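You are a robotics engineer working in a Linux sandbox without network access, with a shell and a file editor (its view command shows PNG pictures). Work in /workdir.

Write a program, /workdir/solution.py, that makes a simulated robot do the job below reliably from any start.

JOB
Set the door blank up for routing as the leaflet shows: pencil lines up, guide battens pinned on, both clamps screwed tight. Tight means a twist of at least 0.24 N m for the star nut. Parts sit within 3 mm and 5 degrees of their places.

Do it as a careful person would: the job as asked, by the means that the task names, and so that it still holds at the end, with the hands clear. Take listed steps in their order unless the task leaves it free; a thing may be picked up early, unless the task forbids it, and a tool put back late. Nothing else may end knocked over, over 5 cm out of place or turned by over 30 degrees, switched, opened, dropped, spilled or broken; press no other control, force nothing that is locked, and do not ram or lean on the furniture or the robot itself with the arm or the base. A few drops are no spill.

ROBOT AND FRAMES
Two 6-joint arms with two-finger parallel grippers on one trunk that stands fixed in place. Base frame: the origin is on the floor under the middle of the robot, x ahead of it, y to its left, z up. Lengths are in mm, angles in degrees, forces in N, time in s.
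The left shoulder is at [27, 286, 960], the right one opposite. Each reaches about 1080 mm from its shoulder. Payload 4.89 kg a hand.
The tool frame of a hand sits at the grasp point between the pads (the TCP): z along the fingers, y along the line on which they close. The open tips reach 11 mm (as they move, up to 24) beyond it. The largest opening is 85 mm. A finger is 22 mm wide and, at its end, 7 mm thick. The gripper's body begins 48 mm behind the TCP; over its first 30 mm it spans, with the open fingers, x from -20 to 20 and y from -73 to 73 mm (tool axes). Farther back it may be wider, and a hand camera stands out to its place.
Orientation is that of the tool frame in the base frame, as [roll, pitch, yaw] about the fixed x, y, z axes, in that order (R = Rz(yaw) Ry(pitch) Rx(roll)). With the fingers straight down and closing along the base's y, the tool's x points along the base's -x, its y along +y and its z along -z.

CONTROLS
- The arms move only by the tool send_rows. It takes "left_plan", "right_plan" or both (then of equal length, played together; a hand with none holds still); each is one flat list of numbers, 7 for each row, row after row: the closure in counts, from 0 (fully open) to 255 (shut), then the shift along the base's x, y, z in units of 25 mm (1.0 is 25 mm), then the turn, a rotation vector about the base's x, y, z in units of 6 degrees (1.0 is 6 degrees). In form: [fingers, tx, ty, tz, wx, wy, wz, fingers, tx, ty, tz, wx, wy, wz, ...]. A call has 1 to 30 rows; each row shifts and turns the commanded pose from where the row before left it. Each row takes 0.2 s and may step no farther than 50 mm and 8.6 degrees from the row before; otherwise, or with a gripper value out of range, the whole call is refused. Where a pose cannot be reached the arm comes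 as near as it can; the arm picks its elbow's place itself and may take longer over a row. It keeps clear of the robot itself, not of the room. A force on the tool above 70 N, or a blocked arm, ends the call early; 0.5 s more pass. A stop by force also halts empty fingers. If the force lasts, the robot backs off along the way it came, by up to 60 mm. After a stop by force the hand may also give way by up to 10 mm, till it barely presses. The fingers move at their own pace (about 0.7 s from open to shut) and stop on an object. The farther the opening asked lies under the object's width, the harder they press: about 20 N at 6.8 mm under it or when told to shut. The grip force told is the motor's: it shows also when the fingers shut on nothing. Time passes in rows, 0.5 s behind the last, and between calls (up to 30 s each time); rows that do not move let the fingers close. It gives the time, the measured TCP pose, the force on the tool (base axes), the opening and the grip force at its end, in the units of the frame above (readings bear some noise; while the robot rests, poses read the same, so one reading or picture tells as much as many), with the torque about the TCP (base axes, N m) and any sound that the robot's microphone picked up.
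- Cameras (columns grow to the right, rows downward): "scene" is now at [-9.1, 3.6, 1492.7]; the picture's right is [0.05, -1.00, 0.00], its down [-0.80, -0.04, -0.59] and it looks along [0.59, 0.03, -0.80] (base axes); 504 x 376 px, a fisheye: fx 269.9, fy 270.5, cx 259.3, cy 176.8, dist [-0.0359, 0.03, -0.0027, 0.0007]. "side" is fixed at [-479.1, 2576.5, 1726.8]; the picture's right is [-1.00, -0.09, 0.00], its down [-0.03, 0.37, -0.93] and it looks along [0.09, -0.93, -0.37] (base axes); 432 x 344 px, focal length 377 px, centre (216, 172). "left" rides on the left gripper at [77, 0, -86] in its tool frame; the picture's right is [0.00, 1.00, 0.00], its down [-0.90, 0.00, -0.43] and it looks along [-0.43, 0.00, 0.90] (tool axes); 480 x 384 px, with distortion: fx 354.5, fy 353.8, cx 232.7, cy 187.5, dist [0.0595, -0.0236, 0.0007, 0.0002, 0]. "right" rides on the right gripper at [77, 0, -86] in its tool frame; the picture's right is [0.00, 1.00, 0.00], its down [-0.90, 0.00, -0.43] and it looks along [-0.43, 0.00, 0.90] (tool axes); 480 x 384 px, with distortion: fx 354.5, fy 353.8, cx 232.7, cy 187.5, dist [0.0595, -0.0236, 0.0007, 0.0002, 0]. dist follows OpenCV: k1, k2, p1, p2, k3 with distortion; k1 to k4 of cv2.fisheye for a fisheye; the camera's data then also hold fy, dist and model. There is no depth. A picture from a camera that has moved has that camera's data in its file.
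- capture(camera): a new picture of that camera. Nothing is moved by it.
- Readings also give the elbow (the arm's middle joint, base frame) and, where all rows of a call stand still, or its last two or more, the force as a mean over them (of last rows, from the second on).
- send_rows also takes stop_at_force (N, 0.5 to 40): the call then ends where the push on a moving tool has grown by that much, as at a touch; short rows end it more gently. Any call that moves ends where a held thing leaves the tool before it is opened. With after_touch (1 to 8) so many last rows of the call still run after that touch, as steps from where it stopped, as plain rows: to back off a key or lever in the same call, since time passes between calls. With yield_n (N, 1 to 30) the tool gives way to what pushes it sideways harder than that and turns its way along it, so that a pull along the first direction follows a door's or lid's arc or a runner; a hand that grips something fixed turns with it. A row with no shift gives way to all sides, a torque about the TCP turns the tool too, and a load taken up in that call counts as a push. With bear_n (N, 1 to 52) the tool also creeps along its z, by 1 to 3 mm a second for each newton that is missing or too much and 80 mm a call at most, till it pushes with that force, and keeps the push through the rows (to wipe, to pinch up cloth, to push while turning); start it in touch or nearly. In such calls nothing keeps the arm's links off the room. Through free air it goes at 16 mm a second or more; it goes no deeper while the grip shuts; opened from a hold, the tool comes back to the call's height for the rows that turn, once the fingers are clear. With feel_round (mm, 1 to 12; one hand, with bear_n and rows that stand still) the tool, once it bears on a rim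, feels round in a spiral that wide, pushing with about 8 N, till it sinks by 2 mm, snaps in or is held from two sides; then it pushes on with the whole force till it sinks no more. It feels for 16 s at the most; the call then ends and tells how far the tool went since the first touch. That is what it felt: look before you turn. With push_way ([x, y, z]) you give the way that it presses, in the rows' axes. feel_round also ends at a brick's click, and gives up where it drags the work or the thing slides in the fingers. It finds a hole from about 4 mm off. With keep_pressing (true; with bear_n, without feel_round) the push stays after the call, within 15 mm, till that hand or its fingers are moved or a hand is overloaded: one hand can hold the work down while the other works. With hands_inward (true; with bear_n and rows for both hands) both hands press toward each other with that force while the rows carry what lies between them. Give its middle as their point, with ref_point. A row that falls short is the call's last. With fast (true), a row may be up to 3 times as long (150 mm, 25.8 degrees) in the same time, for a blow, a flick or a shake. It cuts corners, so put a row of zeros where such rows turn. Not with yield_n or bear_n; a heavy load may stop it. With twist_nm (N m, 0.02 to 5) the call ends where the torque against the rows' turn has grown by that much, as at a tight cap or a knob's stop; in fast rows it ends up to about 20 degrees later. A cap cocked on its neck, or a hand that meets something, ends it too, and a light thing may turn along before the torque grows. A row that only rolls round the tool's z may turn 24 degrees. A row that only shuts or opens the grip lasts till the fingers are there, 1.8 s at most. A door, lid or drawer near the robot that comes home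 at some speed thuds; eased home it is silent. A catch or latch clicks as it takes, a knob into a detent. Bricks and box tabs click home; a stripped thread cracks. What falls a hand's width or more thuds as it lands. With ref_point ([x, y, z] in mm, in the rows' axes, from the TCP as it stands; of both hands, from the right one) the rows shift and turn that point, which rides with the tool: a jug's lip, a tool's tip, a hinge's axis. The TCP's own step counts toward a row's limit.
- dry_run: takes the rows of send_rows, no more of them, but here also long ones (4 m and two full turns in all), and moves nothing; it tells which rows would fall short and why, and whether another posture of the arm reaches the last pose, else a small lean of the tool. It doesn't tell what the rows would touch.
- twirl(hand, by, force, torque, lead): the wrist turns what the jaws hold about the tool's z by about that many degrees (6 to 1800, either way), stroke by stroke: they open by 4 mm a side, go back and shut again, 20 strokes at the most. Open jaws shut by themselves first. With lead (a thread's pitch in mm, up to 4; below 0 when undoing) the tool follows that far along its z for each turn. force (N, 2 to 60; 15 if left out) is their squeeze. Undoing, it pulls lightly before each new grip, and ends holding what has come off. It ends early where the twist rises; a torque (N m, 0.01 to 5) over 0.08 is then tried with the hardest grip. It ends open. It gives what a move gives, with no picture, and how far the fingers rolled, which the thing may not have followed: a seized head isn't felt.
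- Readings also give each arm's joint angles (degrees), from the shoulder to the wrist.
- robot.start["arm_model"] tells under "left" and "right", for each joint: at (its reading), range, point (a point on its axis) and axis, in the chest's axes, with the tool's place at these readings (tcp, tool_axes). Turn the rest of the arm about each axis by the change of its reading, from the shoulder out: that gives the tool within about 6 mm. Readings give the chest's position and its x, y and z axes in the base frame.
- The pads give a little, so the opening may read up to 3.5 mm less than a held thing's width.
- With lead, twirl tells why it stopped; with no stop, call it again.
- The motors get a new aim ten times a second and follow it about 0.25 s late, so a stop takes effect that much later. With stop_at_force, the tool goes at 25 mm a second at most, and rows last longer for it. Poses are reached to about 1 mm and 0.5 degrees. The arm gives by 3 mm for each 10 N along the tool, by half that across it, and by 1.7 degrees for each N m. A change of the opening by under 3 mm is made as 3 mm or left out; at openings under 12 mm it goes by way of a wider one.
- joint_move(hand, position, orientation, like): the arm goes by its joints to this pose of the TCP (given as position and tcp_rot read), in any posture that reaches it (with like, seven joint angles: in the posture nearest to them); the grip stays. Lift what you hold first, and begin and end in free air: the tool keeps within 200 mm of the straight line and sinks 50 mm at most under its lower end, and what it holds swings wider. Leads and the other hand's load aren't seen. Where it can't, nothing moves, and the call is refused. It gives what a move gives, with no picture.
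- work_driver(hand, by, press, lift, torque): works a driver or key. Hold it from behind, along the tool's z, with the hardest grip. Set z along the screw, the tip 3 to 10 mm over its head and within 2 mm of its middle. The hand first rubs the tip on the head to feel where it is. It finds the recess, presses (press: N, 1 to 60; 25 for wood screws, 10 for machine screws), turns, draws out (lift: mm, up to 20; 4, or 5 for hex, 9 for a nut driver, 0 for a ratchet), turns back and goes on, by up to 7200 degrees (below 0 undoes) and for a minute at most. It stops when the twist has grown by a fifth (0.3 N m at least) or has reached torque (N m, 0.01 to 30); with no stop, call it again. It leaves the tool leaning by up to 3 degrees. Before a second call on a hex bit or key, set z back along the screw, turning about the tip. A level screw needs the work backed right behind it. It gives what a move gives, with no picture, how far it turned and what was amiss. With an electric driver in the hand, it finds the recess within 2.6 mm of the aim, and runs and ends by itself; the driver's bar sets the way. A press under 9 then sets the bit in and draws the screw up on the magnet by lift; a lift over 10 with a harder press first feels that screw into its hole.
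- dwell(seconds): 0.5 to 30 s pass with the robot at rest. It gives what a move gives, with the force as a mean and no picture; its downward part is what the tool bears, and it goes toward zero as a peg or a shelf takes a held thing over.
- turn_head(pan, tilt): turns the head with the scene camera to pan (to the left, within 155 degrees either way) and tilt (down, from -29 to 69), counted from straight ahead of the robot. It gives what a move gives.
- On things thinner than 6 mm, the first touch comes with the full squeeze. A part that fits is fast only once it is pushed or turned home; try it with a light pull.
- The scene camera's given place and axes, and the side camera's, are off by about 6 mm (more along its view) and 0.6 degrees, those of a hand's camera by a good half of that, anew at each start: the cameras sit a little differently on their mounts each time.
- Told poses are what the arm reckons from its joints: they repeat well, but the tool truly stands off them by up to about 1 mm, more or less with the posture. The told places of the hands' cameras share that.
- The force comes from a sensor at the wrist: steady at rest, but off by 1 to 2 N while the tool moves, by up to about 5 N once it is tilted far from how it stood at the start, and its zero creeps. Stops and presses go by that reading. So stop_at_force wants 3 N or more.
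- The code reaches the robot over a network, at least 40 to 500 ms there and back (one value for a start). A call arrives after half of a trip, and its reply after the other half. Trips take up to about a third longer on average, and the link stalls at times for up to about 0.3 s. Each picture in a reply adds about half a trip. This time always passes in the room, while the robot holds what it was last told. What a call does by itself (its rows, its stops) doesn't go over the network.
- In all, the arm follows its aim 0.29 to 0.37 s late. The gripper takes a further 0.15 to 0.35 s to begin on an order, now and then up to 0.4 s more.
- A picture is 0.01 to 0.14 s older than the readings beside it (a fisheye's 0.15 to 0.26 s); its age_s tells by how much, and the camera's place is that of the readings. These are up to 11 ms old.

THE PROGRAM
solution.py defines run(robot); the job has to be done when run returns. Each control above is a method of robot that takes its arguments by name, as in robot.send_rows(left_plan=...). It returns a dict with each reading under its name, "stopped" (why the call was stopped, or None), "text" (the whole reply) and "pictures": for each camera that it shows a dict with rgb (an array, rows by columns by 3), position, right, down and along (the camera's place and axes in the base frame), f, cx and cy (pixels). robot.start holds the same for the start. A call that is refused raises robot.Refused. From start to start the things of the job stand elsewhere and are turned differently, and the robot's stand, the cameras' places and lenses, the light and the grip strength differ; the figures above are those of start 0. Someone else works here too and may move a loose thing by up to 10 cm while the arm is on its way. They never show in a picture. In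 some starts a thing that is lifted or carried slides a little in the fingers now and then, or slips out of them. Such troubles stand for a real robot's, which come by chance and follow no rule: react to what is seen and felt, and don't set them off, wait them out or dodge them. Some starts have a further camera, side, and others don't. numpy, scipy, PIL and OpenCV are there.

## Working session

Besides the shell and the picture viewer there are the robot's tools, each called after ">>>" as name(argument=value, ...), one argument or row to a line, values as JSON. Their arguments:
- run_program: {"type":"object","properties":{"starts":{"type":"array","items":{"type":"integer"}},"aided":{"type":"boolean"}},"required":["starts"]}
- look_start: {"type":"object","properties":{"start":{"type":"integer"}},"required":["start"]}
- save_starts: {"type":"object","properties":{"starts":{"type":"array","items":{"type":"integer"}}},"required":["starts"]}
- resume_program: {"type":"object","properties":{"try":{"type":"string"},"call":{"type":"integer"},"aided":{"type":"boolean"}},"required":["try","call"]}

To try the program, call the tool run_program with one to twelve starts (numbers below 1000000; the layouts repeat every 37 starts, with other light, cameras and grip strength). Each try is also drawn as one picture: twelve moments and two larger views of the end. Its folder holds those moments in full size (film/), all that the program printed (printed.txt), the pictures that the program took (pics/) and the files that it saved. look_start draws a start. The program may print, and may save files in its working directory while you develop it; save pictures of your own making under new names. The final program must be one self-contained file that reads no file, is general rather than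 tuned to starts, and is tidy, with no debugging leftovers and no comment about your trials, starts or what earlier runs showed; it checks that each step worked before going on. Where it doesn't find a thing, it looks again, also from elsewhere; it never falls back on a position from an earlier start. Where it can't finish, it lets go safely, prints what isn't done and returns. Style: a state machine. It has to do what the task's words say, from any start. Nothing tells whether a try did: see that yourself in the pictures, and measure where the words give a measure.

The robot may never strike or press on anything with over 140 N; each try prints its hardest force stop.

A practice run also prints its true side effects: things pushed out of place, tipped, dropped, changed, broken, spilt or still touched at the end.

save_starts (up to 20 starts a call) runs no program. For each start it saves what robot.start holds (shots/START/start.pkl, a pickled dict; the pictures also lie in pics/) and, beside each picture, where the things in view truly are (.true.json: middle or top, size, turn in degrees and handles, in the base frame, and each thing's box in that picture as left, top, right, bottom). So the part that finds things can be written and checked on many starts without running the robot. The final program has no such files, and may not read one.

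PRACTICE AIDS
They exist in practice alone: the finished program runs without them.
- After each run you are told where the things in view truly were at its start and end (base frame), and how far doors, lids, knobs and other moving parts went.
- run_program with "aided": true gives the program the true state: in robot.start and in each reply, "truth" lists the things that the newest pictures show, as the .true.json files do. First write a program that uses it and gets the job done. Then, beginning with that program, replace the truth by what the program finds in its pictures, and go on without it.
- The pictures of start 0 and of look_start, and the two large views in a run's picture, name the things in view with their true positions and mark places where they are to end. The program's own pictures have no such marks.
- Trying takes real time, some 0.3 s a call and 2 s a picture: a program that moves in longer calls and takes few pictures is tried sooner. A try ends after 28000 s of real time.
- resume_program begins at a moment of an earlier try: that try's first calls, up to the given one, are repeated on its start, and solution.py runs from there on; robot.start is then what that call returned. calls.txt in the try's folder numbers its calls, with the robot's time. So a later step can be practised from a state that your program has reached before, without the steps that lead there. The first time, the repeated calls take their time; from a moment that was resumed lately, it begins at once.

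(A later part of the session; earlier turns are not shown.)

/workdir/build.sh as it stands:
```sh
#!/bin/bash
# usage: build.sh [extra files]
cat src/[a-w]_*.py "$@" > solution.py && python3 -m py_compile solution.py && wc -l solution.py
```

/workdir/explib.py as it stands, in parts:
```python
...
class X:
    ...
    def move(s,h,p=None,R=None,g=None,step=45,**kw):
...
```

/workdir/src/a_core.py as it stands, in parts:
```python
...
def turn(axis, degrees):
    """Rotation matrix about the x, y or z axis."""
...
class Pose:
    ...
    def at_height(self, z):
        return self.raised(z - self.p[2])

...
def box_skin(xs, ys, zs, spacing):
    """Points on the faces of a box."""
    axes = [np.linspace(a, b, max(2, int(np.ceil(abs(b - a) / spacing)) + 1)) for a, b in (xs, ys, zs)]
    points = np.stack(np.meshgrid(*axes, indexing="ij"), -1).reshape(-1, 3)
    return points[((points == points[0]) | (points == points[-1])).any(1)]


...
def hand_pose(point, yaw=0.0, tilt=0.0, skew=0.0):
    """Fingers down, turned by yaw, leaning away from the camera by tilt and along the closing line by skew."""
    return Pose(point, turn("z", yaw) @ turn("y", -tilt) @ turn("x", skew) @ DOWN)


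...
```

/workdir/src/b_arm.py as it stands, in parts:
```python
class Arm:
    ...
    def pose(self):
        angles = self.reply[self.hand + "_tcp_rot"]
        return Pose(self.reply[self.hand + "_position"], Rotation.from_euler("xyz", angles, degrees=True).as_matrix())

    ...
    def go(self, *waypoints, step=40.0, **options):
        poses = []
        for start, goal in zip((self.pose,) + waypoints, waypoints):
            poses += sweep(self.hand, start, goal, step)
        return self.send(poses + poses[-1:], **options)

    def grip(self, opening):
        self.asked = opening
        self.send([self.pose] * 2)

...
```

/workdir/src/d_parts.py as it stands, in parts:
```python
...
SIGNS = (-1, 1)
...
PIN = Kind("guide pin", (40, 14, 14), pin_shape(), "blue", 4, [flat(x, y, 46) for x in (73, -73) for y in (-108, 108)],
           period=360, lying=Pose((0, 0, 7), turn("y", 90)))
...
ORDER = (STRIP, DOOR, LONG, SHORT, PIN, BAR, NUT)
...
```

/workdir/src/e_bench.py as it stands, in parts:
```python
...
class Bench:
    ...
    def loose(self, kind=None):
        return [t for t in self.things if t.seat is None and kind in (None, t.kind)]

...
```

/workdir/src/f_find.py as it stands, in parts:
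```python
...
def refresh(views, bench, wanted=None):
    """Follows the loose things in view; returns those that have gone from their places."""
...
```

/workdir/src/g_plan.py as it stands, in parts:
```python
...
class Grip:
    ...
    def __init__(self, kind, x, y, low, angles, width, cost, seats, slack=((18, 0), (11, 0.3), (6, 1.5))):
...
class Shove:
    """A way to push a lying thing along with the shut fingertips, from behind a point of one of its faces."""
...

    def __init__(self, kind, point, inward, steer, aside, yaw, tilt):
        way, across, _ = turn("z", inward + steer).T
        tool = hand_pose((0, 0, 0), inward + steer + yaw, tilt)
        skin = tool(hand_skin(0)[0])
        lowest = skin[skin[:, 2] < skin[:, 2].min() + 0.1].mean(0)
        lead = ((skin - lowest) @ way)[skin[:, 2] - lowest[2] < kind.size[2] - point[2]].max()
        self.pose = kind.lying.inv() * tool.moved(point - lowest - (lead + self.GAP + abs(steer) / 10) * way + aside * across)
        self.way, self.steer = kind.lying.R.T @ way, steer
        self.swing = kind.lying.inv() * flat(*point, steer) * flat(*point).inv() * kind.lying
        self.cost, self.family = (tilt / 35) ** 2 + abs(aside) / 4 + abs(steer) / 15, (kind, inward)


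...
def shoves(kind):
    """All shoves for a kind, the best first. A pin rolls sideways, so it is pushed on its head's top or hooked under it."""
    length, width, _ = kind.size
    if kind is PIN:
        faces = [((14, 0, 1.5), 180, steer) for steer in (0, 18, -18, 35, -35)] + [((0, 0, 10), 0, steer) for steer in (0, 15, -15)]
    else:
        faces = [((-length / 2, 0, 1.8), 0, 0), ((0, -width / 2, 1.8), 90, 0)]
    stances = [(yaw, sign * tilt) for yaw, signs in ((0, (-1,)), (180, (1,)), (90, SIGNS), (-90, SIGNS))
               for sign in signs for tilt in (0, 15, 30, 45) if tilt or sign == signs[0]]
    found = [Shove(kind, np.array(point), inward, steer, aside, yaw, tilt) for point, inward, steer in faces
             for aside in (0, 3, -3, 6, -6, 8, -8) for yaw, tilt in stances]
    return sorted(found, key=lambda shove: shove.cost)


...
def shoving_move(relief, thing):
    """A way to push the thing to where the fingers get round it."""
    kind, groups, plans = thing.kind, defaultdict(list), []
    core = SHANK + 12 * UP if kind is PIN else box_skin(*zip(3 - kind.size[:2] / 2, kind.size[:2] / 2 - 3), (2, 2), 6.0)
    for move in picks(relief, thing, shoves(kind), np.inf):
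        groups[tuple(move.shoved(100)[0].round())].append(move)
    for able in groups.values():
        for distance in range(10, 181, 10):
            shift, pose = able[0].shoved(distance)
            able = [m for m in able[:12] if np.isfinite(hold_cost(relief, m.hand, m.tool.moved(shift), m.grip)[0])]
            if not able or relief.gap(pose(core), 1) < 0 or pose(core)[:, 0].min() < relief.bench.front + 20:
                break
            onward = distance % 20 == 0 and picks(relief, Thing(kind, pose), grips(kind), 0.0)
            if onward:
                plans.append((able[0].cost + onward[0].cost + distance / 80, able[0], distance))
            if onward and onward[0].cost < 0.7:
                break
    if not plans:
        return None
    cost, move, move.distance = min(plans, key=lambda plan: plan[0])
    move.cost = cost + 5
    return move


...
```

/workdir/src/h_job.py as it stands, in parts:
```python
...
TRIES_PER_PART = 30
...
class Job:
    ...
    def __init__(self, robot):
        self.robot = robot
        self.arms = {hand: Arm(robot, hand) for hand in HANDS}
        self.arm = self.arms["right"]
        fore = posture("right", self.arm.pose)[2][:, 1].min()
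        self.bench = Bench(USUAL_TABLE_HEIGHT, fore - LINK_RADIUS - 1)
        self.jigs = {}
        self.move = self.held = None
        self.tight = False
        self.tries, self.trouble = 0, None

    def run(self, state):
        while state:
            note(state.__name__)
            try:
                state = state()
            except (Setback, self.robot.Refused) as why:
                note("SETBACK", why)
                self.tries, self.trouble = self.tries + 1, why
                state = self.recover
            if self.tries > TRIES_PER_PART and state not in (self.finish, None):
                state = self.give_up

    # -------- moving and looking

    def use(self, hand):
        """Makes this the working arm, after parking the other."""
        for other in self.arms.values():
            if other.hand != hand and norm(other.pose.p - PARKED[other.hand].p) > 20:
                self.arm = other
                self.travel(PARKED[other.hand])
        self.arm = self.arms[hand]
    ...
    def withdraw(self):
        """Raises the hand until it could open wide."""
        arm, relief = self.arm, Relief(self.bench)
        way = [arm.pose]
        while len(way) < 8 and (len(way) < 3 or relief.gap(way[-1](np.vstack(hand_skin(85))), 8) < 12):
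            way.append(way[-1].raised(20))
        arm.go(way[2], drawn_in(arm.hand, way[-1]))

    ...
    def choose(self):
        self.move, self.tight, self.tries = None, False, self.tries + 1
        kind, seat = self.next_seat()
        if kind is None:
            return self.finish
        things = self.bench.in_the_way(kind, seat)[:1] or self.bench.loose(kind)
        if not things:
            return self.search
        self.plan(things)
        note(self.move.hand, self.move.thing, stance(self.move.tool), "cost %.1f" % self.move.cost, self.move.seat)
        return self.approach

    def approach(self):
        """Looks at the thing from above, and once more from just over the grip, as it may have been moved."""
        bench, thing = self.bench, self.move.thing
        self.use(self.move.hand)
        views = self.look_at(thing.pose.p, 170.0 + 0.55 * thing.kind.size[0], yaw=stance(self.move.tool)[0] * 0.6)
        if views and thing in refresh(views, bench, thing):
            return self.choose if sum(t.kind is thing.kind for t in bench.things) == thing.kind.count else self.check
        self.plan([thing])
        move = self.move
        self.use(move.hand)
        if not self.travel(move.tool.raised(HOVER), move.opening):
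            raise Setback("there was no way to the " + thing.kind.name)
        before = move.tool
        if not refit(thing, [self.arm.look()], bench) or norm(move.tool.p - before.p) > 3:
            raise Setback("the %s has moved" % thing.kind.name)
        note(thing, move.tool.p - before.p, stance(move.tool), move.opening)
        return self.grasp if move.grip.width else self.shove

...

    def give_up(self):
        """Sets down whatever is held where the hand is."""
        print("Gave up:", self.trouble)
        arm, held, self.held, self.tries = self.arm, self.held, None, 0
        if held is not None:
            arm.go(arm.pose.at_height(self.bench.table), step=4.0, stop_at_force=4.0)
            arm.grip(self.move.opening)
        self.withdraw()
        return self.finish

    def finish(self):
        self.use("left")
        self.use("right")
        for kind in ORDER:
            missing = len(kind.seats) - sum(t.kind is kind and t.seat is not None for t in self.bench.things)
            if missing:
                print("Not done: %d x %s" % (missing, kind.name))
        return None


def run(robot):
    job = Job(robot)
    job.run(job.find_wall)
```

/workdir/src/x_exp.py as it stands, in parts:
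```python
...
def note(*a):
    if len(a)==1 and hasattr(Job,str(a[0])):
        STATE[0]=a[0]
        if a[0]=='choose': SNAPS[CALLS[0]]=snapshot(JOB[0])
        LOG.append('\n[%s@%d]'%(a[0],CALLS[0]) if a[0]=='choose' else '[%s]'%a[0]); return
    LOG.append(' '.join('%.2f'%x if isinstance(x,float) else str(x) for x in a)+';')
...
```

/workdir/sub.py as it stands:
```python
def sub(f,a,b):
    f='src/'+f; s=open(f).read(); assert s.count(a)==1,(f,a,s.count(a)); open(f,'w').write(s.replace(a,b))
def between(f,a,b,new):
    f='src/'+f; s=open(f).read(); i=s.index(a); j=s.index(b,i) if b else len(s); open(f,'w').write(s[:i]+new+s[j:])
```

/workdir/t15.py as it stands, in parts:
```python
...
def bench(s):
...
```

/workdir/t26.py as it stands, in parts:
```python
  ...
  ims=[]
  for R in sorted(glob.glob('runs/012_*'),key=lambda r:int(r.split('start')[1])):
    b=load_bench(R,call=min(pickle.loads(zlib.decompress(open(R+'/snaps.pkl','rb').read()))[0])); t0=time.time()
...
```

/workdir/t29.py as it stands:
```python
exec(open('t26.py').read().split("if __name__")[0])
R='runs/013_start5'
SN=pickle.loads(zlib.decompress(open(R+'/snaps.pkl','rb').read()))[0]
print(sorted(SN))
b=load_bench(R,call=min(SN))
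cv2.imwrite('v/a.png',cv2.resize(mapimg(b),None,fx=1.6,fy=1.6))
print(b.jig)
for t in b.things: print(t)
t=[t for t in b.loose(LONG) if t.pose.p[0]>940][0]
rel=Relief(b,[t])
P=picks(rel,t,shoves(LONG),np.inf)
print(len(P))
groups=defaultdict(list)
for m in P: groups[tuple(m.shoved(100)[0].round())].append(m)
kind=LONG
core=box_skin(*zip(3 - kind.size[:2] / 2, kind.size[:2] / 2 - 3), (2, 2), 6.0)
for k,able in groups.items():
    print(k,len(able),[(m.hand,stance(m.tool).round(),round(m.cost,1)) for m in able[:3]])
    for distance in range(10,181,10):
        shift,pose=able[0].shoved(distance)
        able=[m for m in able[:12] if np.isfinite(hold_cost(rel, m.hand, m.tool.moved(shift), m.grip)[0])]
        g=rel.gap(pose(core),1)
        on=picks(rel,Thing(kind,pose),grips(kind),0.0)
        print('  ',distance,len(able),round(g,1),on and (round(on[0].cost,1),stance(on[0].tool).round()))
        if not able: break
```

```bash
cd /workdir && cat > e1.py <<'EOF'
from sub import *
sub('g_plan.py','''    def __init__(self, kind, point, inward, steer, aside, yaw, tilt):
        way, across, _ = turn("z", inward + steer).T
        tool = hand_pose((0, 0, 0), inward + steer + yaw, tilt)
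''','''    def __init__(self, kind, point, inward, steer, aside, yaw, tilt, skew):
        way, across, _ = turn("z", inward + steer).T
        tool = hand_pose((0, 0, 0), inward + steer + yaw, tilt, skew)
''')
sub('g_plan.py','''(tilt / 35) ** 2 + abs(aside) / 4 + abs(steer) / 15, (kind, inward)''','''(tilt / 35) ** 2 + abs(skew) / 12 + abs(aside) / 4 + abs(steer) / 15, (kind, inward)''')
sub('g_plan.py','''    stances = [(yaw, sign * tilt) for yaw, signs in ((0, (-1,)), (180, (1,)), (90, SIGNS), (-90, SIGNS))
               for sign in signs for tilt in (0, 15, 30, 45) if tilt or sign == signs[0]]
    found = [Shove(kind, np.array(point), inward, steer, aside, yaw, tilt) for point, inward, steer in faces
             for aside in (0, 3, -3, 6, -6, 8, -8) for yaw, tilt in stances]
''','''    stances = [(yaw, sign * tilt, 0) for yaw, sign in ((0, 1), (180, -1)) for tilt in (0, -15, -30, -45)]
    stances += [(sign * 90, tilt, sign * skew) for sign in SIGNS for tilt in (0, 7, -7, 15, -15, 30, -30, 45, -45)
                for skew in ((0,) if kind is PIN else (0, -20))]
    found = [Shove(kind, np.array(point), inward, steer, aside, *angles) for point, inward, steer in faces
             for aside in (0, 3, -3, 6, -6, 8, -8) for angles in stances]
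''')
EOF
python3 e1.py && python3 - <<'EOF'
exec(open('/workdir/dev.py').read())
for a in [(0,-30,0),(180,30,0),(90,0,20),(90,0,-20),(-90,0,20)]:
    print(a, hand_pose((0,0,0),*a).R[:,2].round(2))
EOF
python3 t29.py | tail -50
```

```text
(0, -30, 0) [-0.5   0.   -0.87]
(180, 30, 0) [-0.5   0.   -0.87]
(90, 0, 20) [-0.34  0.   -0.94]
(90, 0, -20) [ 0.34 -0.   -0.94]
(-90, 0, 20) [ 0.34  0.   -0.94]
[33, 57, 80, 100, 113, 134, 140, 145, 153, 166, 188, 212, 235, 261, 286, 311, 336, 357, 377, 389, 412, 435]
(839.8, -39.4, 755.5; yaw -0.01, lean 0.00)
door blank at (849.9, 275.3, 762.5; yaw 0.03, lean 0.00)
backing strip at (669.9, -174.3, 740.0; yaw 90.08, lean 0.00)
backing strip at (685.2, 87.5, 740.2; yaw 99.98, lean 0.00)
long batten at (868.0, -537.3, 740.4; yaw 21.15, lean 0.00)
long batten at (964.2, -31.0, 740.2; yaw 85.99, lean 0.00)
short batten at (914.7, -411.6, 740.0; yaw 156.07, lean 0.00)
short batten at (1011.2, -308.3, 740.0; yaw 176.93, lean 0.00)
pin block at (670.0, 315.4, 740.1; yaw 90.07, lean 0.00)
clamp bar at (785.7, -356.6, 740.0; yaw 113.39, lean 0.00)
clamp bar at (652.8, -355.3, 740.1; yaw 86.43, lean 0.00)
star nut at (718.2, -336.1, 740.3; yaw -16.59, lean 0.00)
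star nut at (643.2, -446.4, 740.4; yaw 40.04, lean 0.00)
guide pin at (607.0, 199.8, 747.0; yaw 55.19, lean 90.00)
guide pin at (769.8, 445.6, 747.4; yaw -133.31, lean 90.00)
guide pin at (710.8, 419.9, 747.4; yaw -107.72, lean 90.00)
guide pin at (652.1, 413.1, 747.4; yaw 171.17, lean 90.00)
57
(np.float64(-7.0), np.float64(-100.0), np.float64(0.0)) 15 [('left', array([-4., 15., -0.]), np.float64(0.2)), ('left', array([-4., 15., -0.]), np.float64(1.0)), ('left', array([-4., 15., -0.]), np.float64(1.2))]
   10 10 1.8 []
   20 9 1.8 []
   30 8 -13.3 []
   40 7 -13.3 []
   50 6 -13.3 []
   60 5 -13.3 []
   70 4 -13.3 []
   80 4 -13.3 []
   90 3 -13.3 (np.float64(11.8), array([86., 30.,  7.]))
   100 2 -13.3 (np.float64(4.6), array([86., -0.,  0.]))
   110 1 -13.3 (np.float64(4.1), array([-94.,  -0.,   0.]))
   120 0 -13.3 (np.float64(3.4), array([-94.,  -0.,   0.]))
(np.float64(-100.0), np.float64(7.0), np.float64(0.0)) 28 [('right', array([-4., 30.,  0.]), np.float64(0.7)), ('right', array([176., -30.,   0.]), np.float64(1.4)), ('right', array([-4., 30.,  0.]), np.float64(1.5))]
   10 12 -54.8 []
   20 12 -54.8 []
   30 12 -54.8 []
   40 0 -54.8 []
(np.float64(7.0), np.float64(100.0), np.float64(0.0)) 14 [('right', array([-4.,  7.,  0.]), np.float64(1.1)), ('right', array([-4.,  7.,  0.]), np.float64(1.5)), ('right', array([-4.,  7.,  0.]), np.float64(1.6))]
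   10 12 1.8 []
   20 8 1.8 []
   30 6 1.8 []
   40 4 1.8 []
   50 3 1.8 (np.float64(12.9), array([-94.,  22.,   7.]))
   60 3 1.8 (np.float64(11.7), array([-94.,  30.,   7.]))
   70 3 1.8 (np.float64(9.4), array([ 86., -15.,  -7.]))
   80 3 1.8 (np.float64(8.3), array([-94.,  -0.,   7.]))
   90 3 1.8 (np.float64(7.2), array([-94.,   8.,   7.]))
   100 2 1.8 (np.float64(7.6), array([86., -8., -7.]))
   110 0 -32.2 (np.float64(7.1), array([-94.,   8.,   7.]))
```

```bash
cd /workdir && cat > e1.py <<'EOF'
from sub import *
sub('g_plan.py','''box_skin(*zip(3 - kind.size[:2] / 2, kind.size[:2] / 2 - 3), (2, 2), 6.0)''','''box_skin(*np.outer(kind.size[:2] / 2 - (3, 9), SIGNS), (2, 2), 6.0)''')
sub('g_plan.py','able[:12]','able[:30]')
sub('g_plan.py','''[((-length / 2, 0, 1.8), 0, 0), ((0, -width / 2, 1.8), 90, 0)]''','''[((-length / 2, 0, 1.4), 0, 0), ((0, -width / 2, 1.4), 90, 0)]''')
EOF
python3 e1.py && sed -i "s#runs/012_\*#runs/013_*#" t26.py && python3 t26.py
```

```text
runs/013_start3 6s short:r c4.5 t22 s0 o35 | >90/0/60short:r c6.8 t30 s0 o0 | ~pin:l c3.4 t-15 s0 o32 | >0/15/80pin:l c7.5 t-7 s0 o0 | ~nut:r c2.0 t0 s0 o52
runs/013_start5 8s ~long:r c6.8 t-8 s-7 o32 | >0/0/100long:l c12.7 t15 s-20 o0 | ~long:r c7.4 t0 s0 o42 | pin:l c4.9 t-45 s0 o25 | ~nut:r c2.0 t0 s0 o52
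runs/013_start6 2s ~long:r c4.6 t8 s0 o42 | short:r c6.0 t-15 s0 o30 | ~pin:l c4.1 t8 s0 o25 | ~pin:r c4.9 t8 s0 o24 | ~nut:r c2.0 t0 s0 o52
runs/013_start11 3s ~pin:l c5.4 t0 s0 o58 | >0/0/40pin:l c6.1 t-7 s0 o0 | ~nut:r c2.0 t0 s0 o52 | ~nut:r c2.7 t15 s0 o52
runs/013_start12 5s >90/0/80short:r c7.4 t30 s0 o0 | ~pin:l c4.3 t0 s0 o32 | >0/-15/60pin:l c9.2 t0 s0 o0 | ~pin:l c2.5 t8 s0 o32 | ~nut:r c2.0 t0 s0 o52 | ~nut:r c2.2 t8 s0 o52
runs/013_start17 6s ~long:r c5.1 t8 s0 o42 | ~short:r c6.5 t-8 s-7 o32 | ~short:r c7.3 t15 s-7 o32 | ~pin:l c5.3 t0 s0 o58 | >0/0/40pin:l c6.4 t7 s0 o0 | ~nut:r c2.0 t0 s0 o52
runs/013_start22 7s ~pin:r c4.2 t0 s0 o24 | ~pin:l c5.0 t0 s0 o20 | ~pin:l c7.2 t15 s0 o58 | >180/0/60pin:l c7.5 t7 s0 o0 | ~pin:l c3.7 t8 s0 o32 | ~nut:r c2.1 t0 s0 o52
runs/013_start24 5s ~pin:l c2.2 t0 s0 o32 | >180/-18/140pin:r c9.1 t-7 s0 o0 | ~pin:r c2.4 t0 s0 o32 | ~nut:r c2.0 t0 s0 o52 | ~nut:r c2.9 t-15 s0 o52
runs/013_start26 3s ~short:r c7.8 t-15 s-7 o32 | pin:l c5.7 t18 s-7 o25 | ~pin:r c2.3 t0 s0 o32 | ~nut:r c2.0 t0 s0 o52
runs/013_start28 1s short:r c5.8 t30 s0 o42 | pin:r c4.1 t-60 s0 o25 | ~nut:r c2.0 t0 s0 o52 | ~nut:r c5.8 t15 s0 o40
runs/013_start29 6s ~pin:r c2.7 t8 s0 o32 | ~pin:l c7.0 t-15 s0 o17 | >0/0/60pin:l c8.9 t30 s0 o0 | ~nut:r c2.0 t0 s0 o52 | ~nut:r c2.2 t8 s0 o52
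runs/013_start33 2s long:r c6.0 t30 s0 o42 | >90/0/100short:r c7.5 t30 s0 o0 | ~nut:r c2.0 t0 s0 o52
```

```bash
cd /workdir && cat > e1.py <<'EOF'
from sub import *
between('h_job.py','    def run(self, state):','    # -------- moving and looking','''    def run(self, state):
        endings = {self.give_up: self.park, self.park: self.report, self.report: None}
        while state:
            note(state.__name__)
            try:
                state = state()
            except (Setback, self.robot.Refused) as why:
                note("SETBACK", why)
                self.tries, self.trouble = self.tries + 1, why
                state = endings.get(state, self.recover)
            if state and state not in endings and self.tries > TRIES_PER_PART:
                state = self.give_up

''')
sub('h_job.py','self.tries, self.trouble = 0, None','self.tries, self.trouble = 0, "too many tries"')
sub('h_job.py','''        if kind is None:
            return self.finish''','''        if kind is None:
            return self.park''')
sub('h_job.py','''        if views and thing in refresh(views, bench, thing):
            return self.choose if sum(t.kind is thing.kind for t in bench.things) == thing.kind.count else self.check
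''','''        count = len(bench.loose(thing.kind))
        if views and thing in refresh(views, bench, thing):
            return self.check if len(bench.loose(thing.kind)) < count else self.choose
''')
between('h_job.py','    def give_up(self):','def run(robot)','''    def give_up(self):
        """Sets down whatever is held where the hand is."""
        print("Gave up:", self.trouble)
        arm, held, self.held = self.arm, self.held, None
        if held is not None:
            arm.go(arm.pose.at_height(self.bench.table), step=4.0, stop_at_force=4.0)
            arm.grip(self.move.opening)
        self.withdraw()
        return self.park

    def park(self):
        self.use("left")
        self.use("right")
        return self.report

    def report(self):
        for kind in ORDER:
            missing = len(kind.seats) - sum(t.kind is kind and t.seat is not None for t in self.bench.things)
            if missing:
                print("Not done: %d x %s" % (missing, kind.name))
        return None


''')
EOF
python3 e1.py && ./build.sh src/x_exp.py; ls runs/013_start5 runs/013_start5/film | head -40; tail -c 1500 runs/013_start5/printed.txt
```

```text
1934 solution.py
runs/013_start5:
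calls.txt
film
film.png
log.txt
pics
printed.txt
shots.pkl
snaps.pkl
solution.py

runs/013_start5/film:
00_0s.png
01_35s.png
02_88s.png
03_130s.png
04_185s.png
05_261s.png
06_355s.png
07_508s.png
08_699s.png
09_870s.png
10_1083s.png
11_1307s.png
seated 15 calls 436 real 1682 ['the long batten has moved;', 'the long batten has moved;'] caught 0
```

>>> run_program(
  starts=[40,42,6,11,49,54,59,61,66,33],
  aided=true,
)

```text
start 40: the program ran to its end; ended at 1344 s after 506 calls; force stops 0; side effects: none; picture: runs/014_start40/film.png
truly, at the start (base frame, mm): door blank middle [933.0, 348.0, 768.0], turned 7.0 degrees; guide pin middle [730.0, 362.0, 747.0], turned 38.0 degrees; guide pin middle [710.0, 511.0, 747.0], turned 58.0 degrees; guide pin middle [795.0, 214.0, 747.0], turned -99.0 degrees; backing strip middle [664.0, 134.0, 749.0], turned -93.0 degrees; long guide batten middle [862.0, -228.0, 748.0], turned -7.0 degrees; short guide batten middle [887.0, -384.0, 748.0], turned 92.0 degrees; clamp bar middle [771.0, -522.0, 746.0], turned -65.0 degrees; backing strip middle [667.0, -128.0, 749.0], turned -83.0 degrees; long guide batten middle [855.0, -284.0, 748.0], turned 0.0 degrees; short guide batten middle [912.0, -498.0, 748.0], turned 104.0 degrees; clamp bar middle [887.0, -337.0, 746.0], turned -171.0 degrees; star nut middle [657.0, -375.0, 750.0], turned -44.0 degrees; star nut middle [648.0, -303.0, 750.0], turned 21.0 degrees; guide pin block middle [670.0, 365.0, 751.0], turned -90.0 degrees
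truly, at the end (base frame, mm): door blank middle [840.0, 10.0, 779.0], turned 90.0 degrees; guide pin middle [913.0, -98.0, 795.0], turned 83.0 degrees; guide pin middle [913.0, 118.0, 795.0], turned -169.0 degrees; guide pin middle [767.0, 118.0, 795.0], turned 123.0 degrees; backing strip middle [897.0, 10.0, 764.0], turned -90.0 degrees; long guide batten middle [767.0, 10.0, 793.0], turned -90.0 degrees; short guide batten middle [841.0, 118.0, 793.0], turned 90.0 degrees; clamp bar middle [840.0, -137.0, 807.0], turned -90.0 degrees; backing strip middle [783.0, 9.0, 764.0], turned -90.0 degrees; long guide batten middle [913.0, 9.0, 793.0], turned 90.0 degrees; short guide batten middle [840.0, -98.0, 793.0], turned 90.0 degrees; clamp bar middle [841.0, 155.0, 807.0], turned -90.0 degrees; star nut middle [840.0, -136.0, 823.0], turned -95.0 degrees; star nut middle [840.0, 156.0, 823.0], turned -43.0 degrees; guide pin block middle [670.0, 365.0, 751.0], turned -90.0 degrees
truly, parts that move: green box right inner wall turns from 90 (shut) to 0 (open) degrees: 0 at the start, 0 to 0 on the way, 0 at the end
seated 15 calls 506 real 1648 ['the left arm was stopped on its way: stopped in row ', 'the left arm was stopped on its way: stopped in row ', 'the guide pin has moved;', 'the clamp bar slipped out;'] caught 1

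start 42: the program ran to its end; ended at 2357 s after 1110 calls; force stops 0; side effects: none; picture: runs/014_start42/film.png
truly, at the start (base frame, mm): door blank middle [850.0, 275.0, 768.0], turned 0.0 degrees; guide pin middle [714.0, 425.0, 747.0], turned -21.0 degrees; guide pin middle [658.0, 412.0, 747.0], turned -97.0 degrees; guide pin middle [773.0, 450.0, 747.0], turned -43.0 degrees; guide pin middle [603.0, 195.0, 747.0], turned 142.0 degrees; backing strip middle [685.0, 87.0, 749.0], turned -80.0 degrees; long guide batten middle [964.0, -32.0, 748.0], turned 86.0 degrees; short guide batten middle [1011.0, -309.0, 748.0], turned 87.0 degrees; clamp bar middle [653.0, -356.0, 746.0], turned -94.0 degrees; backing strip middle [670.0, -175.0, 749.0], turned -90.0 degrees; long guide batten middle [868.0, -538.0, 748.0], turned -159.0 degrees; short guide batten middle [915.0, -413.0, 748.0], turned -114.0 degrees; clamp bar middle [786.0, -358.0, 746.0], turned -67.0 degrees; star nut middle [643.0, -447.0, 750.0], turned 101.0 degrees; star nut middle [718.0, -337.0, 750.0], turned -18.0 degrees; guide pin block middle [670.0, 315.0, 751.0], turned -90.0 degrees
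truly, at the end (base frame, mm): door blank middle [840.0, -40.0, 779.0], turned 90.0 degrees; backing strip middle [784.0, -40.0, 764.0], turned -90.0 degrees; long guide batten middle [767.0, -40.0, 793.0], turned 90.0 degrees; short guide batten middle [840.0, -147.0, 798.0], turned 90.0 degrees; clamp bar middle [653.0, -356.0, 746.0], turned -94.0 degrees; backing strip middle [896.0, -40.0, 764.0], turned -90.0 degrees; long guide batten middle [904.0, -40.0, 793.0], turned -95.0 degrees; short guide batten middle [839.0, 68.0, 793.0], turned -90.0 degrees; clamp bar middle [786.0, -358.0, 746.0], turned -67.0 degrees; star nut middle [643.0, -447.0, 750.0], turned 101.0 degrees; star nut middle [718.0, -337.0, 750.0], turned -18.0 degrees; guide pin block middle [670.0, 315.0, 751.0], turned -90.0 degrees
Gave up: the short batten would not go into its seat
Not done: 1 x short batten
Not done: 4 x guide pin
Not done: 2 x clamp bar
Not done: 2 x star nut
seated 6 calls 1110 real 4324 ['the right arm was stopped on its way: stopped in row', 'the short batten slipped out;', 'the short batten would not go into its seat;'] caught 17

start 6: the program ran to its end; ended at 1151 s after 444 calls; force stops 0; side effects: none; picture: runs/014_start6/film.png
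truly, at the start (base frame, mm): door blank middle [896.0, 301.0, 768.0], turned -2.0 degrees; guide pin middle [735.0, 101.0, 762.0], turned -88.0 degrees; guide pin middle [704.0, 435.0, 747.0], turned 57.0 degrees; guide pin middle [615.0, 294.0, 747.0], turned 28.0 degrees; guide pin middle [609.0, 11.0, 747.0], turned -105.0 degrees; backing strip middle [670.0, 95.0, 749.0], turned -90.0 degrees; long guide batten middle [893.0, -258.0, 748.0], turned 3.0 degrees; short guide batten middle [825.0, -400.0, 748.0], turned -90.0 degrees; clamp bar middle [749.0, -524.0, 746.0], turned -22.0 degrees; backing strip middle [667.0, -212.0, 749.0], turned -78.0 degrees; long guide batten middle [900.0, -333.0, 748.0], turned -2.0 degrees; short guide batten middle [866.0, -443.0, 748.0], turned -91.0 degrees; clamp bar middle [867.0, -507.0, 746.0], turned 172.0 degrees; star nut middle [744.0, -451.0, 750.0], turned -176.0 degrees; star nut middle [689.0, -439.0, 750.0], turned 105.0 degrees; guide pin block middle [670.0, 315.0, 751.0], turned -90.0 degrees
truly, at the end (base frame, mm): door blank middle [840.0, -40.0, 779.0], turned -90.0 degrees; guide pin middle [767.0, 68.0, 795.0], turned -144.0 degrees; guide pin middle [913.0, -148.0, 795.0], turned 74.0 degrees; guide pin middle [767.0, -148.0, 795.0], turned -10.0 degrees; guide pin middle [913.0, 67.0, 795.0], turned 112.0 degrees; backing strip middle [783.0, -40.0, 764.0], turned -90.0 degrees; long guide batten middle [767.0, -40.0, 793.0], turned 90.0 degrees; short guide batten middle [840.0, -148.0, 793.0], turned -90.0 degrees; clamp bar middle [840.0, 106.0, 807.0], turned 90.0 degrees; backing strip middle [897.0, -41.0, 764.0], turned -90.0 degrees; long guide batten middle [913.0, -40.0, 793.0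], turned 90.0 degrees; short guide batten middle [840.0, 68.0, 793.0], turned -90.0 degrees; clamp bar middle [841.0, -187.0, 807.0], turned -90.0 degrees; star nut middle [840.0, -186.0, 823.0], turned 144.0 degrees; star nut middle [840.0, 106.0, 823.0], turned 74.0 degrees; guide pin block middle [670.0, 315.0, 751.0], turned -90.0 degrees
seated 15 calls 444 real 1442 [] caught 0

start 11: the program ran to its end; ended at 1289 s after 493 calls; force stops 0; side effects: none; picture: runs/014_start11/film.png
truly, at the start (base frame, mm): door blank middle [850.0, 275.0, 768.0], turned 0.0 degrees; guide pin middle [799.0, 396.0, 747.0], turned -108.0 degrees; guide pin middle [709.0, 295.0, 747.0], turned 174.0 degrees; guide pin middle [777.0, 175.0, 747.0], turned 122.0 degrees; guide pin middle [746.0, 440.0, 747.0], turned -15.0 degrees; backing strip middle [667.0, 92.0, 749.0], turned -92.0 degrees; long guide batten middle [862.0, -269.0, 748.0], turned 7.0 degrees; short guide batten middle [946.0, -394.0, 748.0], turned -92.0 degrees; clamp bar middle [718.0, -473.0, 746.0], turned 16.0 degrees; backing strip middle [672.0, -179.0, 749.0], turned -82.0 degrees; long guide batten middle [885.0, -327.0, 748.0], turned -2.0 degrees; short guide batten middle [907.0, -442.0, 748.0], turned -91.0 degrees; clamp bar middle [823.0, -492.0, 746.0], turned 169.0 degrees; star nut middle [1001.0, -505.0, 750.0], turned 97.0 degrees; star nut middle [698.0, -396.0, 750.0], turned -155.0 degrees; guide pin block middle [670.0, 315.0, 751.0], turned -90.0 degrees
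truly, at the end (base frame, mm): door blank middle [840.0, -41.0, 779.0], turned 90.0 degrees; guide pin middle [913.0, 68.0, 795.0], turned 69.0 degrees; guide pin middle [766.0, -148.0, 795.0], turned 136.0 degrees; guide pin middle [768.0, 68.0, 795.0], turned 148.0 degrees; guide pin middle [913.0, -149.0, 795.0], turned 65.0 degrees; backing strip middle [897.0, -40.0, 764.0], turned 90.0 degrees; long guide batten middle [767.0, -40.0, 793.0], turned 90.0 degrees; short guide batten middle [840.0, 68.0, 793.0], turned -90.0 degrees; clamp bar middle [840.0, -187.0, 807.0], turned 90.0 degrees; backing strip middle [783.0, -41.0, 764.0], turned -90.0 degrees; long guide batten middle [913.0, -40.0, 793.0], turned 90.0 degrees; short guide batten middle [840.0, -148.0, 793.0], turned -90.0 degrees; clamp bar middle [840.0, 105.0, 807.0], turned -90.0 degrees; star nut middle [840.0, -186.0, 823.0], turned 95.0 degrees; star nut middle [840.0, 106.0, 823.0], turned -120.0 degrees; guide pin block middle [670.0, 315.0, 751.0], turned -90.0 degrees
truly, parts that move: green box right inner wall turns from 90 (shut) to 0 (open) degrees: 0 at the start, 0 to 0 on the way, 0 at the end; green box right outer wall turns from 90 (shut) to 0 (open) degrees: -0 at the start, -0 to -0 on the way, -0 at the end
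seated 15 calls 493 real 1662 ['the right arm was stopped on its way: stopped in row', 'the backing strip slipped out;', 'the right arm was stopped on its way: stopped in row'] caught 0

start 49: the program ran to its end; ended at 1190 s after 466 calls; force stops 0; side effects: none; picture: runs/014_start49/film.png
truly, at the start (base frame, mm): door blank middle [935.0, 302.0, 768.0], turned -4.0 degrees; guide pin middle [893.0, 165.0, 747.0], turned 108.0 degrees; guide pin middle [765.0, 423.0, 747.0], turned 161.0 degrees; guide pin middle [738.0, 369.0, 747.0], turned -114.0 degrees; guide pin middle [689.0, 258.0, 747.0], turned -107.0 degrees; backing strip middle [649.0, 108.0, 749.0], turned -87.0 degrees; long guide batten middle [885.0, -272.0, 748.0], turned 7.0 degrees; short guide batten middle [857.0, -389.0, 748.0], turned -91.0 degrees; clamp bar middle [664.0, -414.0, 746.0], turned -77.0 degrees; backing strip middle [678.0, -189.0, 749.0], turned -87.0 degrees; long guide batten middle [861.0, -343.0, 748.0], turned -1.0 degrees; short guide batten middle [1055.0, -430.0, 748.0], turned -27.0 degrees; clamp bar middle [726.0, -470.0, 746.0], turned -103.0 degrees; star nut middle [887.0, -447.0, 750.0], turned 147.0 degrees; star nut middle [648.0, -516.0, 750.0], turned -35.0 degrees; guide pin block middle [737.0, 289.0, 751.0], turned -101.0 degrees
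truly, at the end (base frame, mm): door blank middle [839.0, -40.0, 779.0], turned -90.0 degrees; guide pin middle [767.0, 68.0, 795.0], turned 105.0 degrees; guide pin middle [913.0, 68.0, 795.0], turned 59.0 degrees; guide pin middle [767.0, -148.0, 795.0], turned 128.0 degrees; guide pin middle [913.0, -148.0, 795.0], turned 79.0 degrees; backing strip middle [897.0, -41.0, 764.0], turned -90.0 degrees; long guide batten middle [913.0, -39.0, 793.0], turned 90.0 degrees; short guide batten middle [840.0, 68.0, 793.0], turned -90.0 degrees; clamp bar middle [841.0, 106.0, 807.0], turned 90.0 degrees; backing strip middle [783.0, -40.0, 764.0], turned -90.0 degrees; long guide batten middle [767.0, -40.0, 793.0], turned 90.0 degrees; short guide batten middle [840.0, -148.0, 793.0], turned -90.0 degrees; clamp bar middle [840.0, -187.0, 807.0], turned 90.0 degrees; star nut middle [840.0, 106.0, 823.0], turned 120.0 degrees; star nut middle [840.0, -186.0, 823.0], turned -42.0 degrees
truly, parts that move: green box right inner wall turns from 90 (shut) to 0 (open) degrees: 0 at the start, 0 to 0 on the way, 0 at the end; green box right back ear turns from 90 (shut) to 0 (open) degrees: 0 at the start, 0 to 0 on the way, 0 at the end
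seated 15 calls 466 real 1463 [] caught 0

start 54: the program ran to its end; ended at 1259 s after 486 calls; force stops 0; side effects: none; picture: runs/014_start54/film.png
truly, at the start (base frame, mm): door blank middle [895.0, 303.0, 768.0], turned 18.0 degrees; guide pin middle [706.0, 324.0, 747.0], turned 23.0 degrees; guide pin middle [693.0, 420.0, 747.0], turned -123.0 degrees; guide pin middle [859.0, 193.0, 747.0], turned -102.0 degrees; backing strip middle [677.0, 107.0, 749.0], turned -90.0 degrees; long guide batten middle [881.0, -254.0, 748.0], turned 3.0 degrees; short guide batten middle [697.0, -562.0, 748.0], turned 78.0 degrees; clamp bar middle [719.0, -410.0, 746.0], turned -98.0 degrees; backing strip middle [683.0, -207.0, 749.0], turned -94.0 degrees; long guide batten middle [906.0, -331.0, 748.0], turned 12.0 degrees; short guide batten middle [891.0, -543.0, 748.0], turned 121.0 degrees; clamp bar middle [992.0, -402.0, 746.0], turned 4.0 degrees; star nut middle [785.0, -427.0, 750.0], turned -4.0 degrees; star nut middle [633.0, -490.0, 750.0], turned 142.0 degrees; guide pin block middle [670.0, 315.0, 751.0], turned -90.0 degrees
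truly, at the end (base frame, mm): door blank middle [840.0, -40.0, 779.0], turned 90.0 degrees; guide pin middle [767.0, 68.0, 795.0], turned 58.0 degrees; guide pin middle [913.0, 68.0, 795.0], turned 71.0 degrees; guide pin middle [913.0, -148.0, 795.0], turned 69.0 degrees; guide pin middle [767.0, -149.0, 795.0], turned -146.0 degrees; backing strip middle [897.0, -41.0, 764.0], turned 90.0 degrees; long guide batten middle [767.0, -40.0, 793.0], turned 90.0 degrees; short guide batten middle [840.0, -148.0, 793.0], turned 90.0 degrees; clamp bar middle [840.0, 106.0, 807.0], turned -90.0 degrees; backing strip middle [784.0, -40.0, 764.0], turned -90.0 degrees; long guide batten middle [913.0, -40.0, 793.0], turned 90.0 degrees; short guide batten middle [840.0, 68.0, 793.0], turned -90.0 degrees; clamp bar middle [840.0, -187.0, 807.0], turned 90.0 degrees; star nut middle [840.0, 106.0, 823.0], turned -44.0 degrees; star nut middle [840.0, -186.0, 823.0], turned 147.0 degrees; guide pin block middle [670.0, 315.0, 751.0], turned -90.0 degrees
truly, parts that move: green box right inner wall turns from 90 (shut) to 0 (open) degrees: 0 at the start, 0 to 0 on the way, 0 at the end
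seated 15 calls 486 real 1525 ['the grip on the clamp bar missed;'] caught 0

start 59: the program ran to its end; ended at 1732 s after 662 calls; force stops 1, the hardest at 76 N; side effects: none; picture: runs/014_start59/film.png
truly, at the start (base frame, mm): door blank middle [921.0, 312.0, 768.0], turned -12.0 degrees; guide pin middle [853.0, 168.0, 747.0], turned 99.0 degrees; guide pin middle [617.0, 257.0, 747.0], turned 136.0 degrees; guide pin middle [916.0, 162.0, 747.0], turned -100.0 degrees; guide pin middle [677.0, 221.0, 747.0], turned -69.0 degrees; backing strip middle [679.0, 71.0, 749.0], turned -86.0 degrees; long guide batten middle [999.0, -288.0, 748.0], turned -1.0 degrees; short guide batten middle [931.0, -391.0, 748.0], turned -91.0 degrees; clamp bar middle [653.0, -414.0, 746.0], turned -86.0 degrees; backing strip middle [639.0, -211.0, 749.0], turned 93.0 degrees; long guide batten middle [833.0, -340.0, 748.0], turned 4.0 degrees; short guide batten middle [908.0, -436.0, 748.0], turned -90.0 degrees; clamp bar middle [935.0, -517.0, 746.0], turned 56.0 degrees; star nut middle [758.0, -477.0, 750.0], turned 110.0 degrees; star nut middle [758.0, -418.0, 750.0], turned -79.0 degrees; guide pin block middle [670.0, 315.0, 751.0], turned -90.0 degrees
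truly, at the end (base frame, mm): door blank middle [839.0, -41.0, 779.0], turned -90.0 degrees; guide pin middle [767.0, 68.0, 795.0], turned 99.0 degrees; guide pin middle [913.0, -149.0, 795.0], turned 55.0 degrees; guide pin middle [767.0, -149.0, 795.0], turned 123.0 degrees; guide pin middle [913.0, 68.0, 795.0], turned 139.0 degrees; backing strip middle [783.0, -40.0, 764.0], turned -90.0 degrees; long guide batten middle [767.0, -40.0, 793.0], turned 90.0 degrees; short guide batten middle [840.0, 68.0, 793.0], turned -90.0 degrees; clamp bar middle [840.0, 105.0, 807.0], turned 90.0 degrees; backing strip middle [897.0, -40.0, 764.0], turned 90.0 degrees; long guide batten middle [913.0, -40.0, 793.0], turned 90.0 degrees; short guide batten middle [840.0, -148.0, 793.0], turned -90.0 degrees; clamp bar middle [840.0, -187.0, 807.0], turned 90.0 degrees; star nut middle [840.0, -186.0, 823.0], turned 76.0 degrees; star nut middle [840.0, 106.0, 823.0], turned -166.0 degrees; guide pin block middle [670.0, 315.0, 751.0], turned -90.0 degrees
seated 15 calls 662 real 2043 ['the long batten has moved;', 'the grip on the guide pin missed;', 'the guide pin has moved;', 'the grip on the guide pin missed;', 'the guide pin has moved;', 'the guide pin has moved;', 'the grip on the guide pin missed;', 'the left arm was stopped on its way: stopped in row '] caught 0

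start 61: the program ran to its end; ended at 1395 s after 488 calls; force stops 0; side effects: none; picture: runs/014_start61/film.png
truly, at the start (base frame, mm): door blank middle [937.0, 303.0, 768.0], turned 8.0 degrees; guide pin middle [615.0, 264.0, 747.0], turned -155.0 degrees; guide pin middle [648.0, 452.0, 747.0], turned -74.0 degrees; guide pin middle [721.0, 56.0, 747.0], turned -159.0 degrees; backing strip middle [655.0, 82.0, 749.0], turned -92.0 degrees; long guide batten middle [852.0, -281.0, 748.0], turned 5.0 degrees; short guide batten middle [974.0, -386.0, 748.0], turned -86.0 degrees; clamp bar middle [692.0, -527.0, 746.0], turned -30.0 degrees; backing strip middle [685.0, -187.0, 749.0], turned -89.0 degrees; long guide batten middle [855.0, -334.0, 748.0], turned 0.0 degrees; short guide batten middle [893.0, -440.0, 748.0], turned -91.0 degrees; clamp bar middle [719.0, -414.0, 746.0], turned -97.0 degrees; star nut middle [891.0, -548.0, 750.0], turned -48.0 degrees; star nut middle [634.0, -371.0, 750.0], turned -11.0 degrees; guide pin block middle [670.0, 315.0, 751.0], turned -90.0 degrees
truly, at the end (base frame, mm): door blank middle [839.0, -40.0, 779.0], turned 90.0 degrees; guide pin middle [913.0, -148.0, 795.0], turned 79.0 degrees; guide pin middle [767.0, -148.0, 795.0], turned 74.0 degrees; guide pin middle [913.0, 68.0, 795.0], turned 56.0 degrees; guide pin middle [767.0, 68.0, 795.0], turned -145.0 degrees; backing strip middle [897.0, -40.0, 764.0], turned -90.0 degrees; long guide batten middle [767.0, -40.0, 793.0], turned 90.0 degrees; short guide batten middle [840.0, -148.0, 793.0], turned -90.0 degrees; clamp bar middle [840.0, 105.0, 807.0], turned 90.0 degrees; backing strip middle [783.0, -40.0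, 764.0], turned -90.0 degrees; long guide batten middle [913.0, -40.0, 793.0], turned 90.0 degrees; short guide batten middle [840.0, 68.0, 793.0], turned -90.0 degrees; clamp bar middle [840.0, -187.0, 807.0], turned 90.0 degrees; star nut middle [840.0, -186.0, 823.0], turned -155.0 degrees; star nut middle [840.0, 106.0, 823.0], turned -46.0 degrees; guide pin block middle [670.0, 315.0, 751.0], turned -90.0 degrees
truly, parts that move: green box right inner wall turns from 90 (shut) to 0 (open) degrees: 0 at the start, 0 to 0 on the way, 0 at the end
seated 15 calls 488 real 1717 [] caught 0

start 66: the program ran to its end; ended at 1165 s after 522 calls; force stops 0; side effects: none; picture: runs/014_start66/film.png
truly, at the start (base frame, mm): door blank middle [858.0, 272.0, 768.0], turned -2.0 degrees; guide pin middle [613.0, 261.0, 747.0], turned 116.0 degrees; guide pin middle [746.0, 436.0, 747.0], turned -43.0 degrees; guide pin middle [707.0, 337.0, 747.0], turned -34.0 degrees; guide pin middle [725.0, 94.0, 747.0], turned -153.0 degrees; backing strip middle [640.0, 90.0, 749.0], turned -98.0 degrees; long guide batten middle [843.0, -264.0, 748.0], turned 7.0 degrees; short guide batten middle [776.0, -557.0, 748.0], turned -59.0 degrees; clamp bar middle [615.0, -244.0, 746.0], turned -88.0 degrees; backing strip middle [670.0, -175.0, 749.0], turned -90.0 degrees; long guide batten middle [855.0, -334.0, 748.0], turned 0.0 degrees; short guide batten middle [774.0, -407.0, 748.0], turned -79.0 degrees; clamp bar middle [903.0, -533.0, 746.0], turned 59.0 degrees; star nut middle [698.0, -342.0, 750.0], turned -77.0 degrees; star nut middle [625.0, -533.0, 750.0], turned 131.0 degrees; guide pin block middle [670.0, 315.0, 751.0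], turned -90.0 degrees
truly, at the end (base frame, mm): door blank middle [839.0, -40.0, 779.0], turned -90.0 degrees; guide pin middle [913.0, -148.0, 795.0], turned 68.0 degrees; guide pin middle [767.0, -148.0, 795.0], turned 74.0 degrees; guide pin middle [729.0, 82.0, 747.0], turned -180.0 degrees; backing strip middle [897.0, -40.0, 764.0], turned -90.0 degrees; long guide batten middle [766.0, -40.0, 793.0], turned 90.0 degrees; short guide batten middle [840.0, -148.0, 793.0], turned 90.0 degrees; clamp bar middle [615.0, -244.0, 746.0], turned -88.0 degrees; backing strip middle [783.0, -40.0, 764.0], turned -90.0 degrees; long guide batten middle [913.0, -40.0, 793.0], turned 90.0 degrees; short guide batten middle [840.0, 68.0, 793.0], turned -90.0 degrees; clamp bar middle [903.0, -533.0, 746.0], turned 59.0 degrees; star nut middle [698.0, -342.0, 750.0], turned -77.0 degrees; star nut middle [625.0, -533.0, 750.0], turned 131.0 degrees; guide pin block middle [670.0, 315.0, 751.0], turned -90.0 degrees
Gave up: the grip on the guide pin missed
Not done: 1 x guide pin
Not done: 2 x clamp bar
Not done: 2 x star nut
seated 10 calls 522 real 1443 ['the backing strip slipped out;', 'the grip on the guide pin missed;', 'the guide pin has moved;', 'the guide pin has moved;', 'the grip on the guide pin missed;'] caught 0

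start 33: the program ran to its end; ended at 1208 s after 417 calls; force stops 0; side effects: none; picture: runs/014_start33/film.png
truly, at the start (base frame, mm): door blank middle [958.0, 294.0, 768.0], turned 12.0 degrees; guide pin middle [732.0, 443.0, 747.0], turned 106.0 degrees; guide pin middle [693.0, 327.0, 747.0], turned -143.0 degrees; guide pin middle [672.0, 413.0, 747.0], turned -53.0 degrees; guide pin middle [635.0, -69.0, 747.0], turned -99.0 degrees; backing strip middle [659.0, 103.0, 749.0], turned -81.0 degrees; long guide batten middle [904.0, -271.0, 748.0], turned 5.0 degrees; short guide batten middle [895.0, -388.0, 748.0], turned -90.0 degrees; clamp bar middle [703.0, -542.0, 746.0], turned -30.0 degrees; backing strip middle [651.0, -229.0, 749.0], turned -105.0 degrees; long guide batten middle [898.0, -332.0, 748.0], turned 0.0 degrees; short guide batten middle [1060.0, -494.0, 748.0], turned 164.0 degrees; clamp bar middle [830.0, -462.0, 746.0], turned -114.0 degrees; star nut middle [742.0, -344.0, 750.0], turned 96.0 degrees; star nut middle [718.0, -440.0, 750.0], turned 144.0 degrees; guide pin block middle [757.0, 247.0, 751.0], turned -103.0 degrees
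truly, at the end (base frame, mm): door blank middle [840.0, -40.0, 779.0], turned 90.0 degrees; guide pin middle [766.0, 68.0, 795.0], turned 70.0 degrees; guide pin middle [913.0, -147.0, 795.0], turned -57.0 degrees; guide pin middle [767.0, -148.0, 795.0], turned 54.0 degrees; guide pin middle [913.0, 68.0, 795.0], turned 108.0 degrees; backing strip middle [783.0, -41.0, 764.0], turned -90.0 degrees; long guide batten middle [767.0, -41.0, 793.0], turned 90.0 degrees; short guide batten middle [839.0, 68.0, 793.0], turned -90.0 degrees; clamp bar middle [840.0, -186.0, 807.0], turned 90.0 degrees; backing strip middle [897.0, -40.0, 764.0], turned -90.0 degrees; long guide batten middle [913.0, -40.0, 793.0], turned 90.0 degrees; short guide batten middle [840.0, -148.0, 793.0], turned -90.0 degrees; clamp bar middle [840.0, 105.0, 807.0], turned 90.0 degrees; star nut middle [840.0, 106.0, 823.0], turned 72.0 degrees; star nut middle [840.0, -186.0, 823.0], turned 146.0 degrees
truly, parts that move: green box right inner wall turns from 90 (shut) to 0 (open) degrees: 0 at the start, 0 to 0 on the way, 0 at the end
seated 15 calls 417 real 1446 [] caught 0
```

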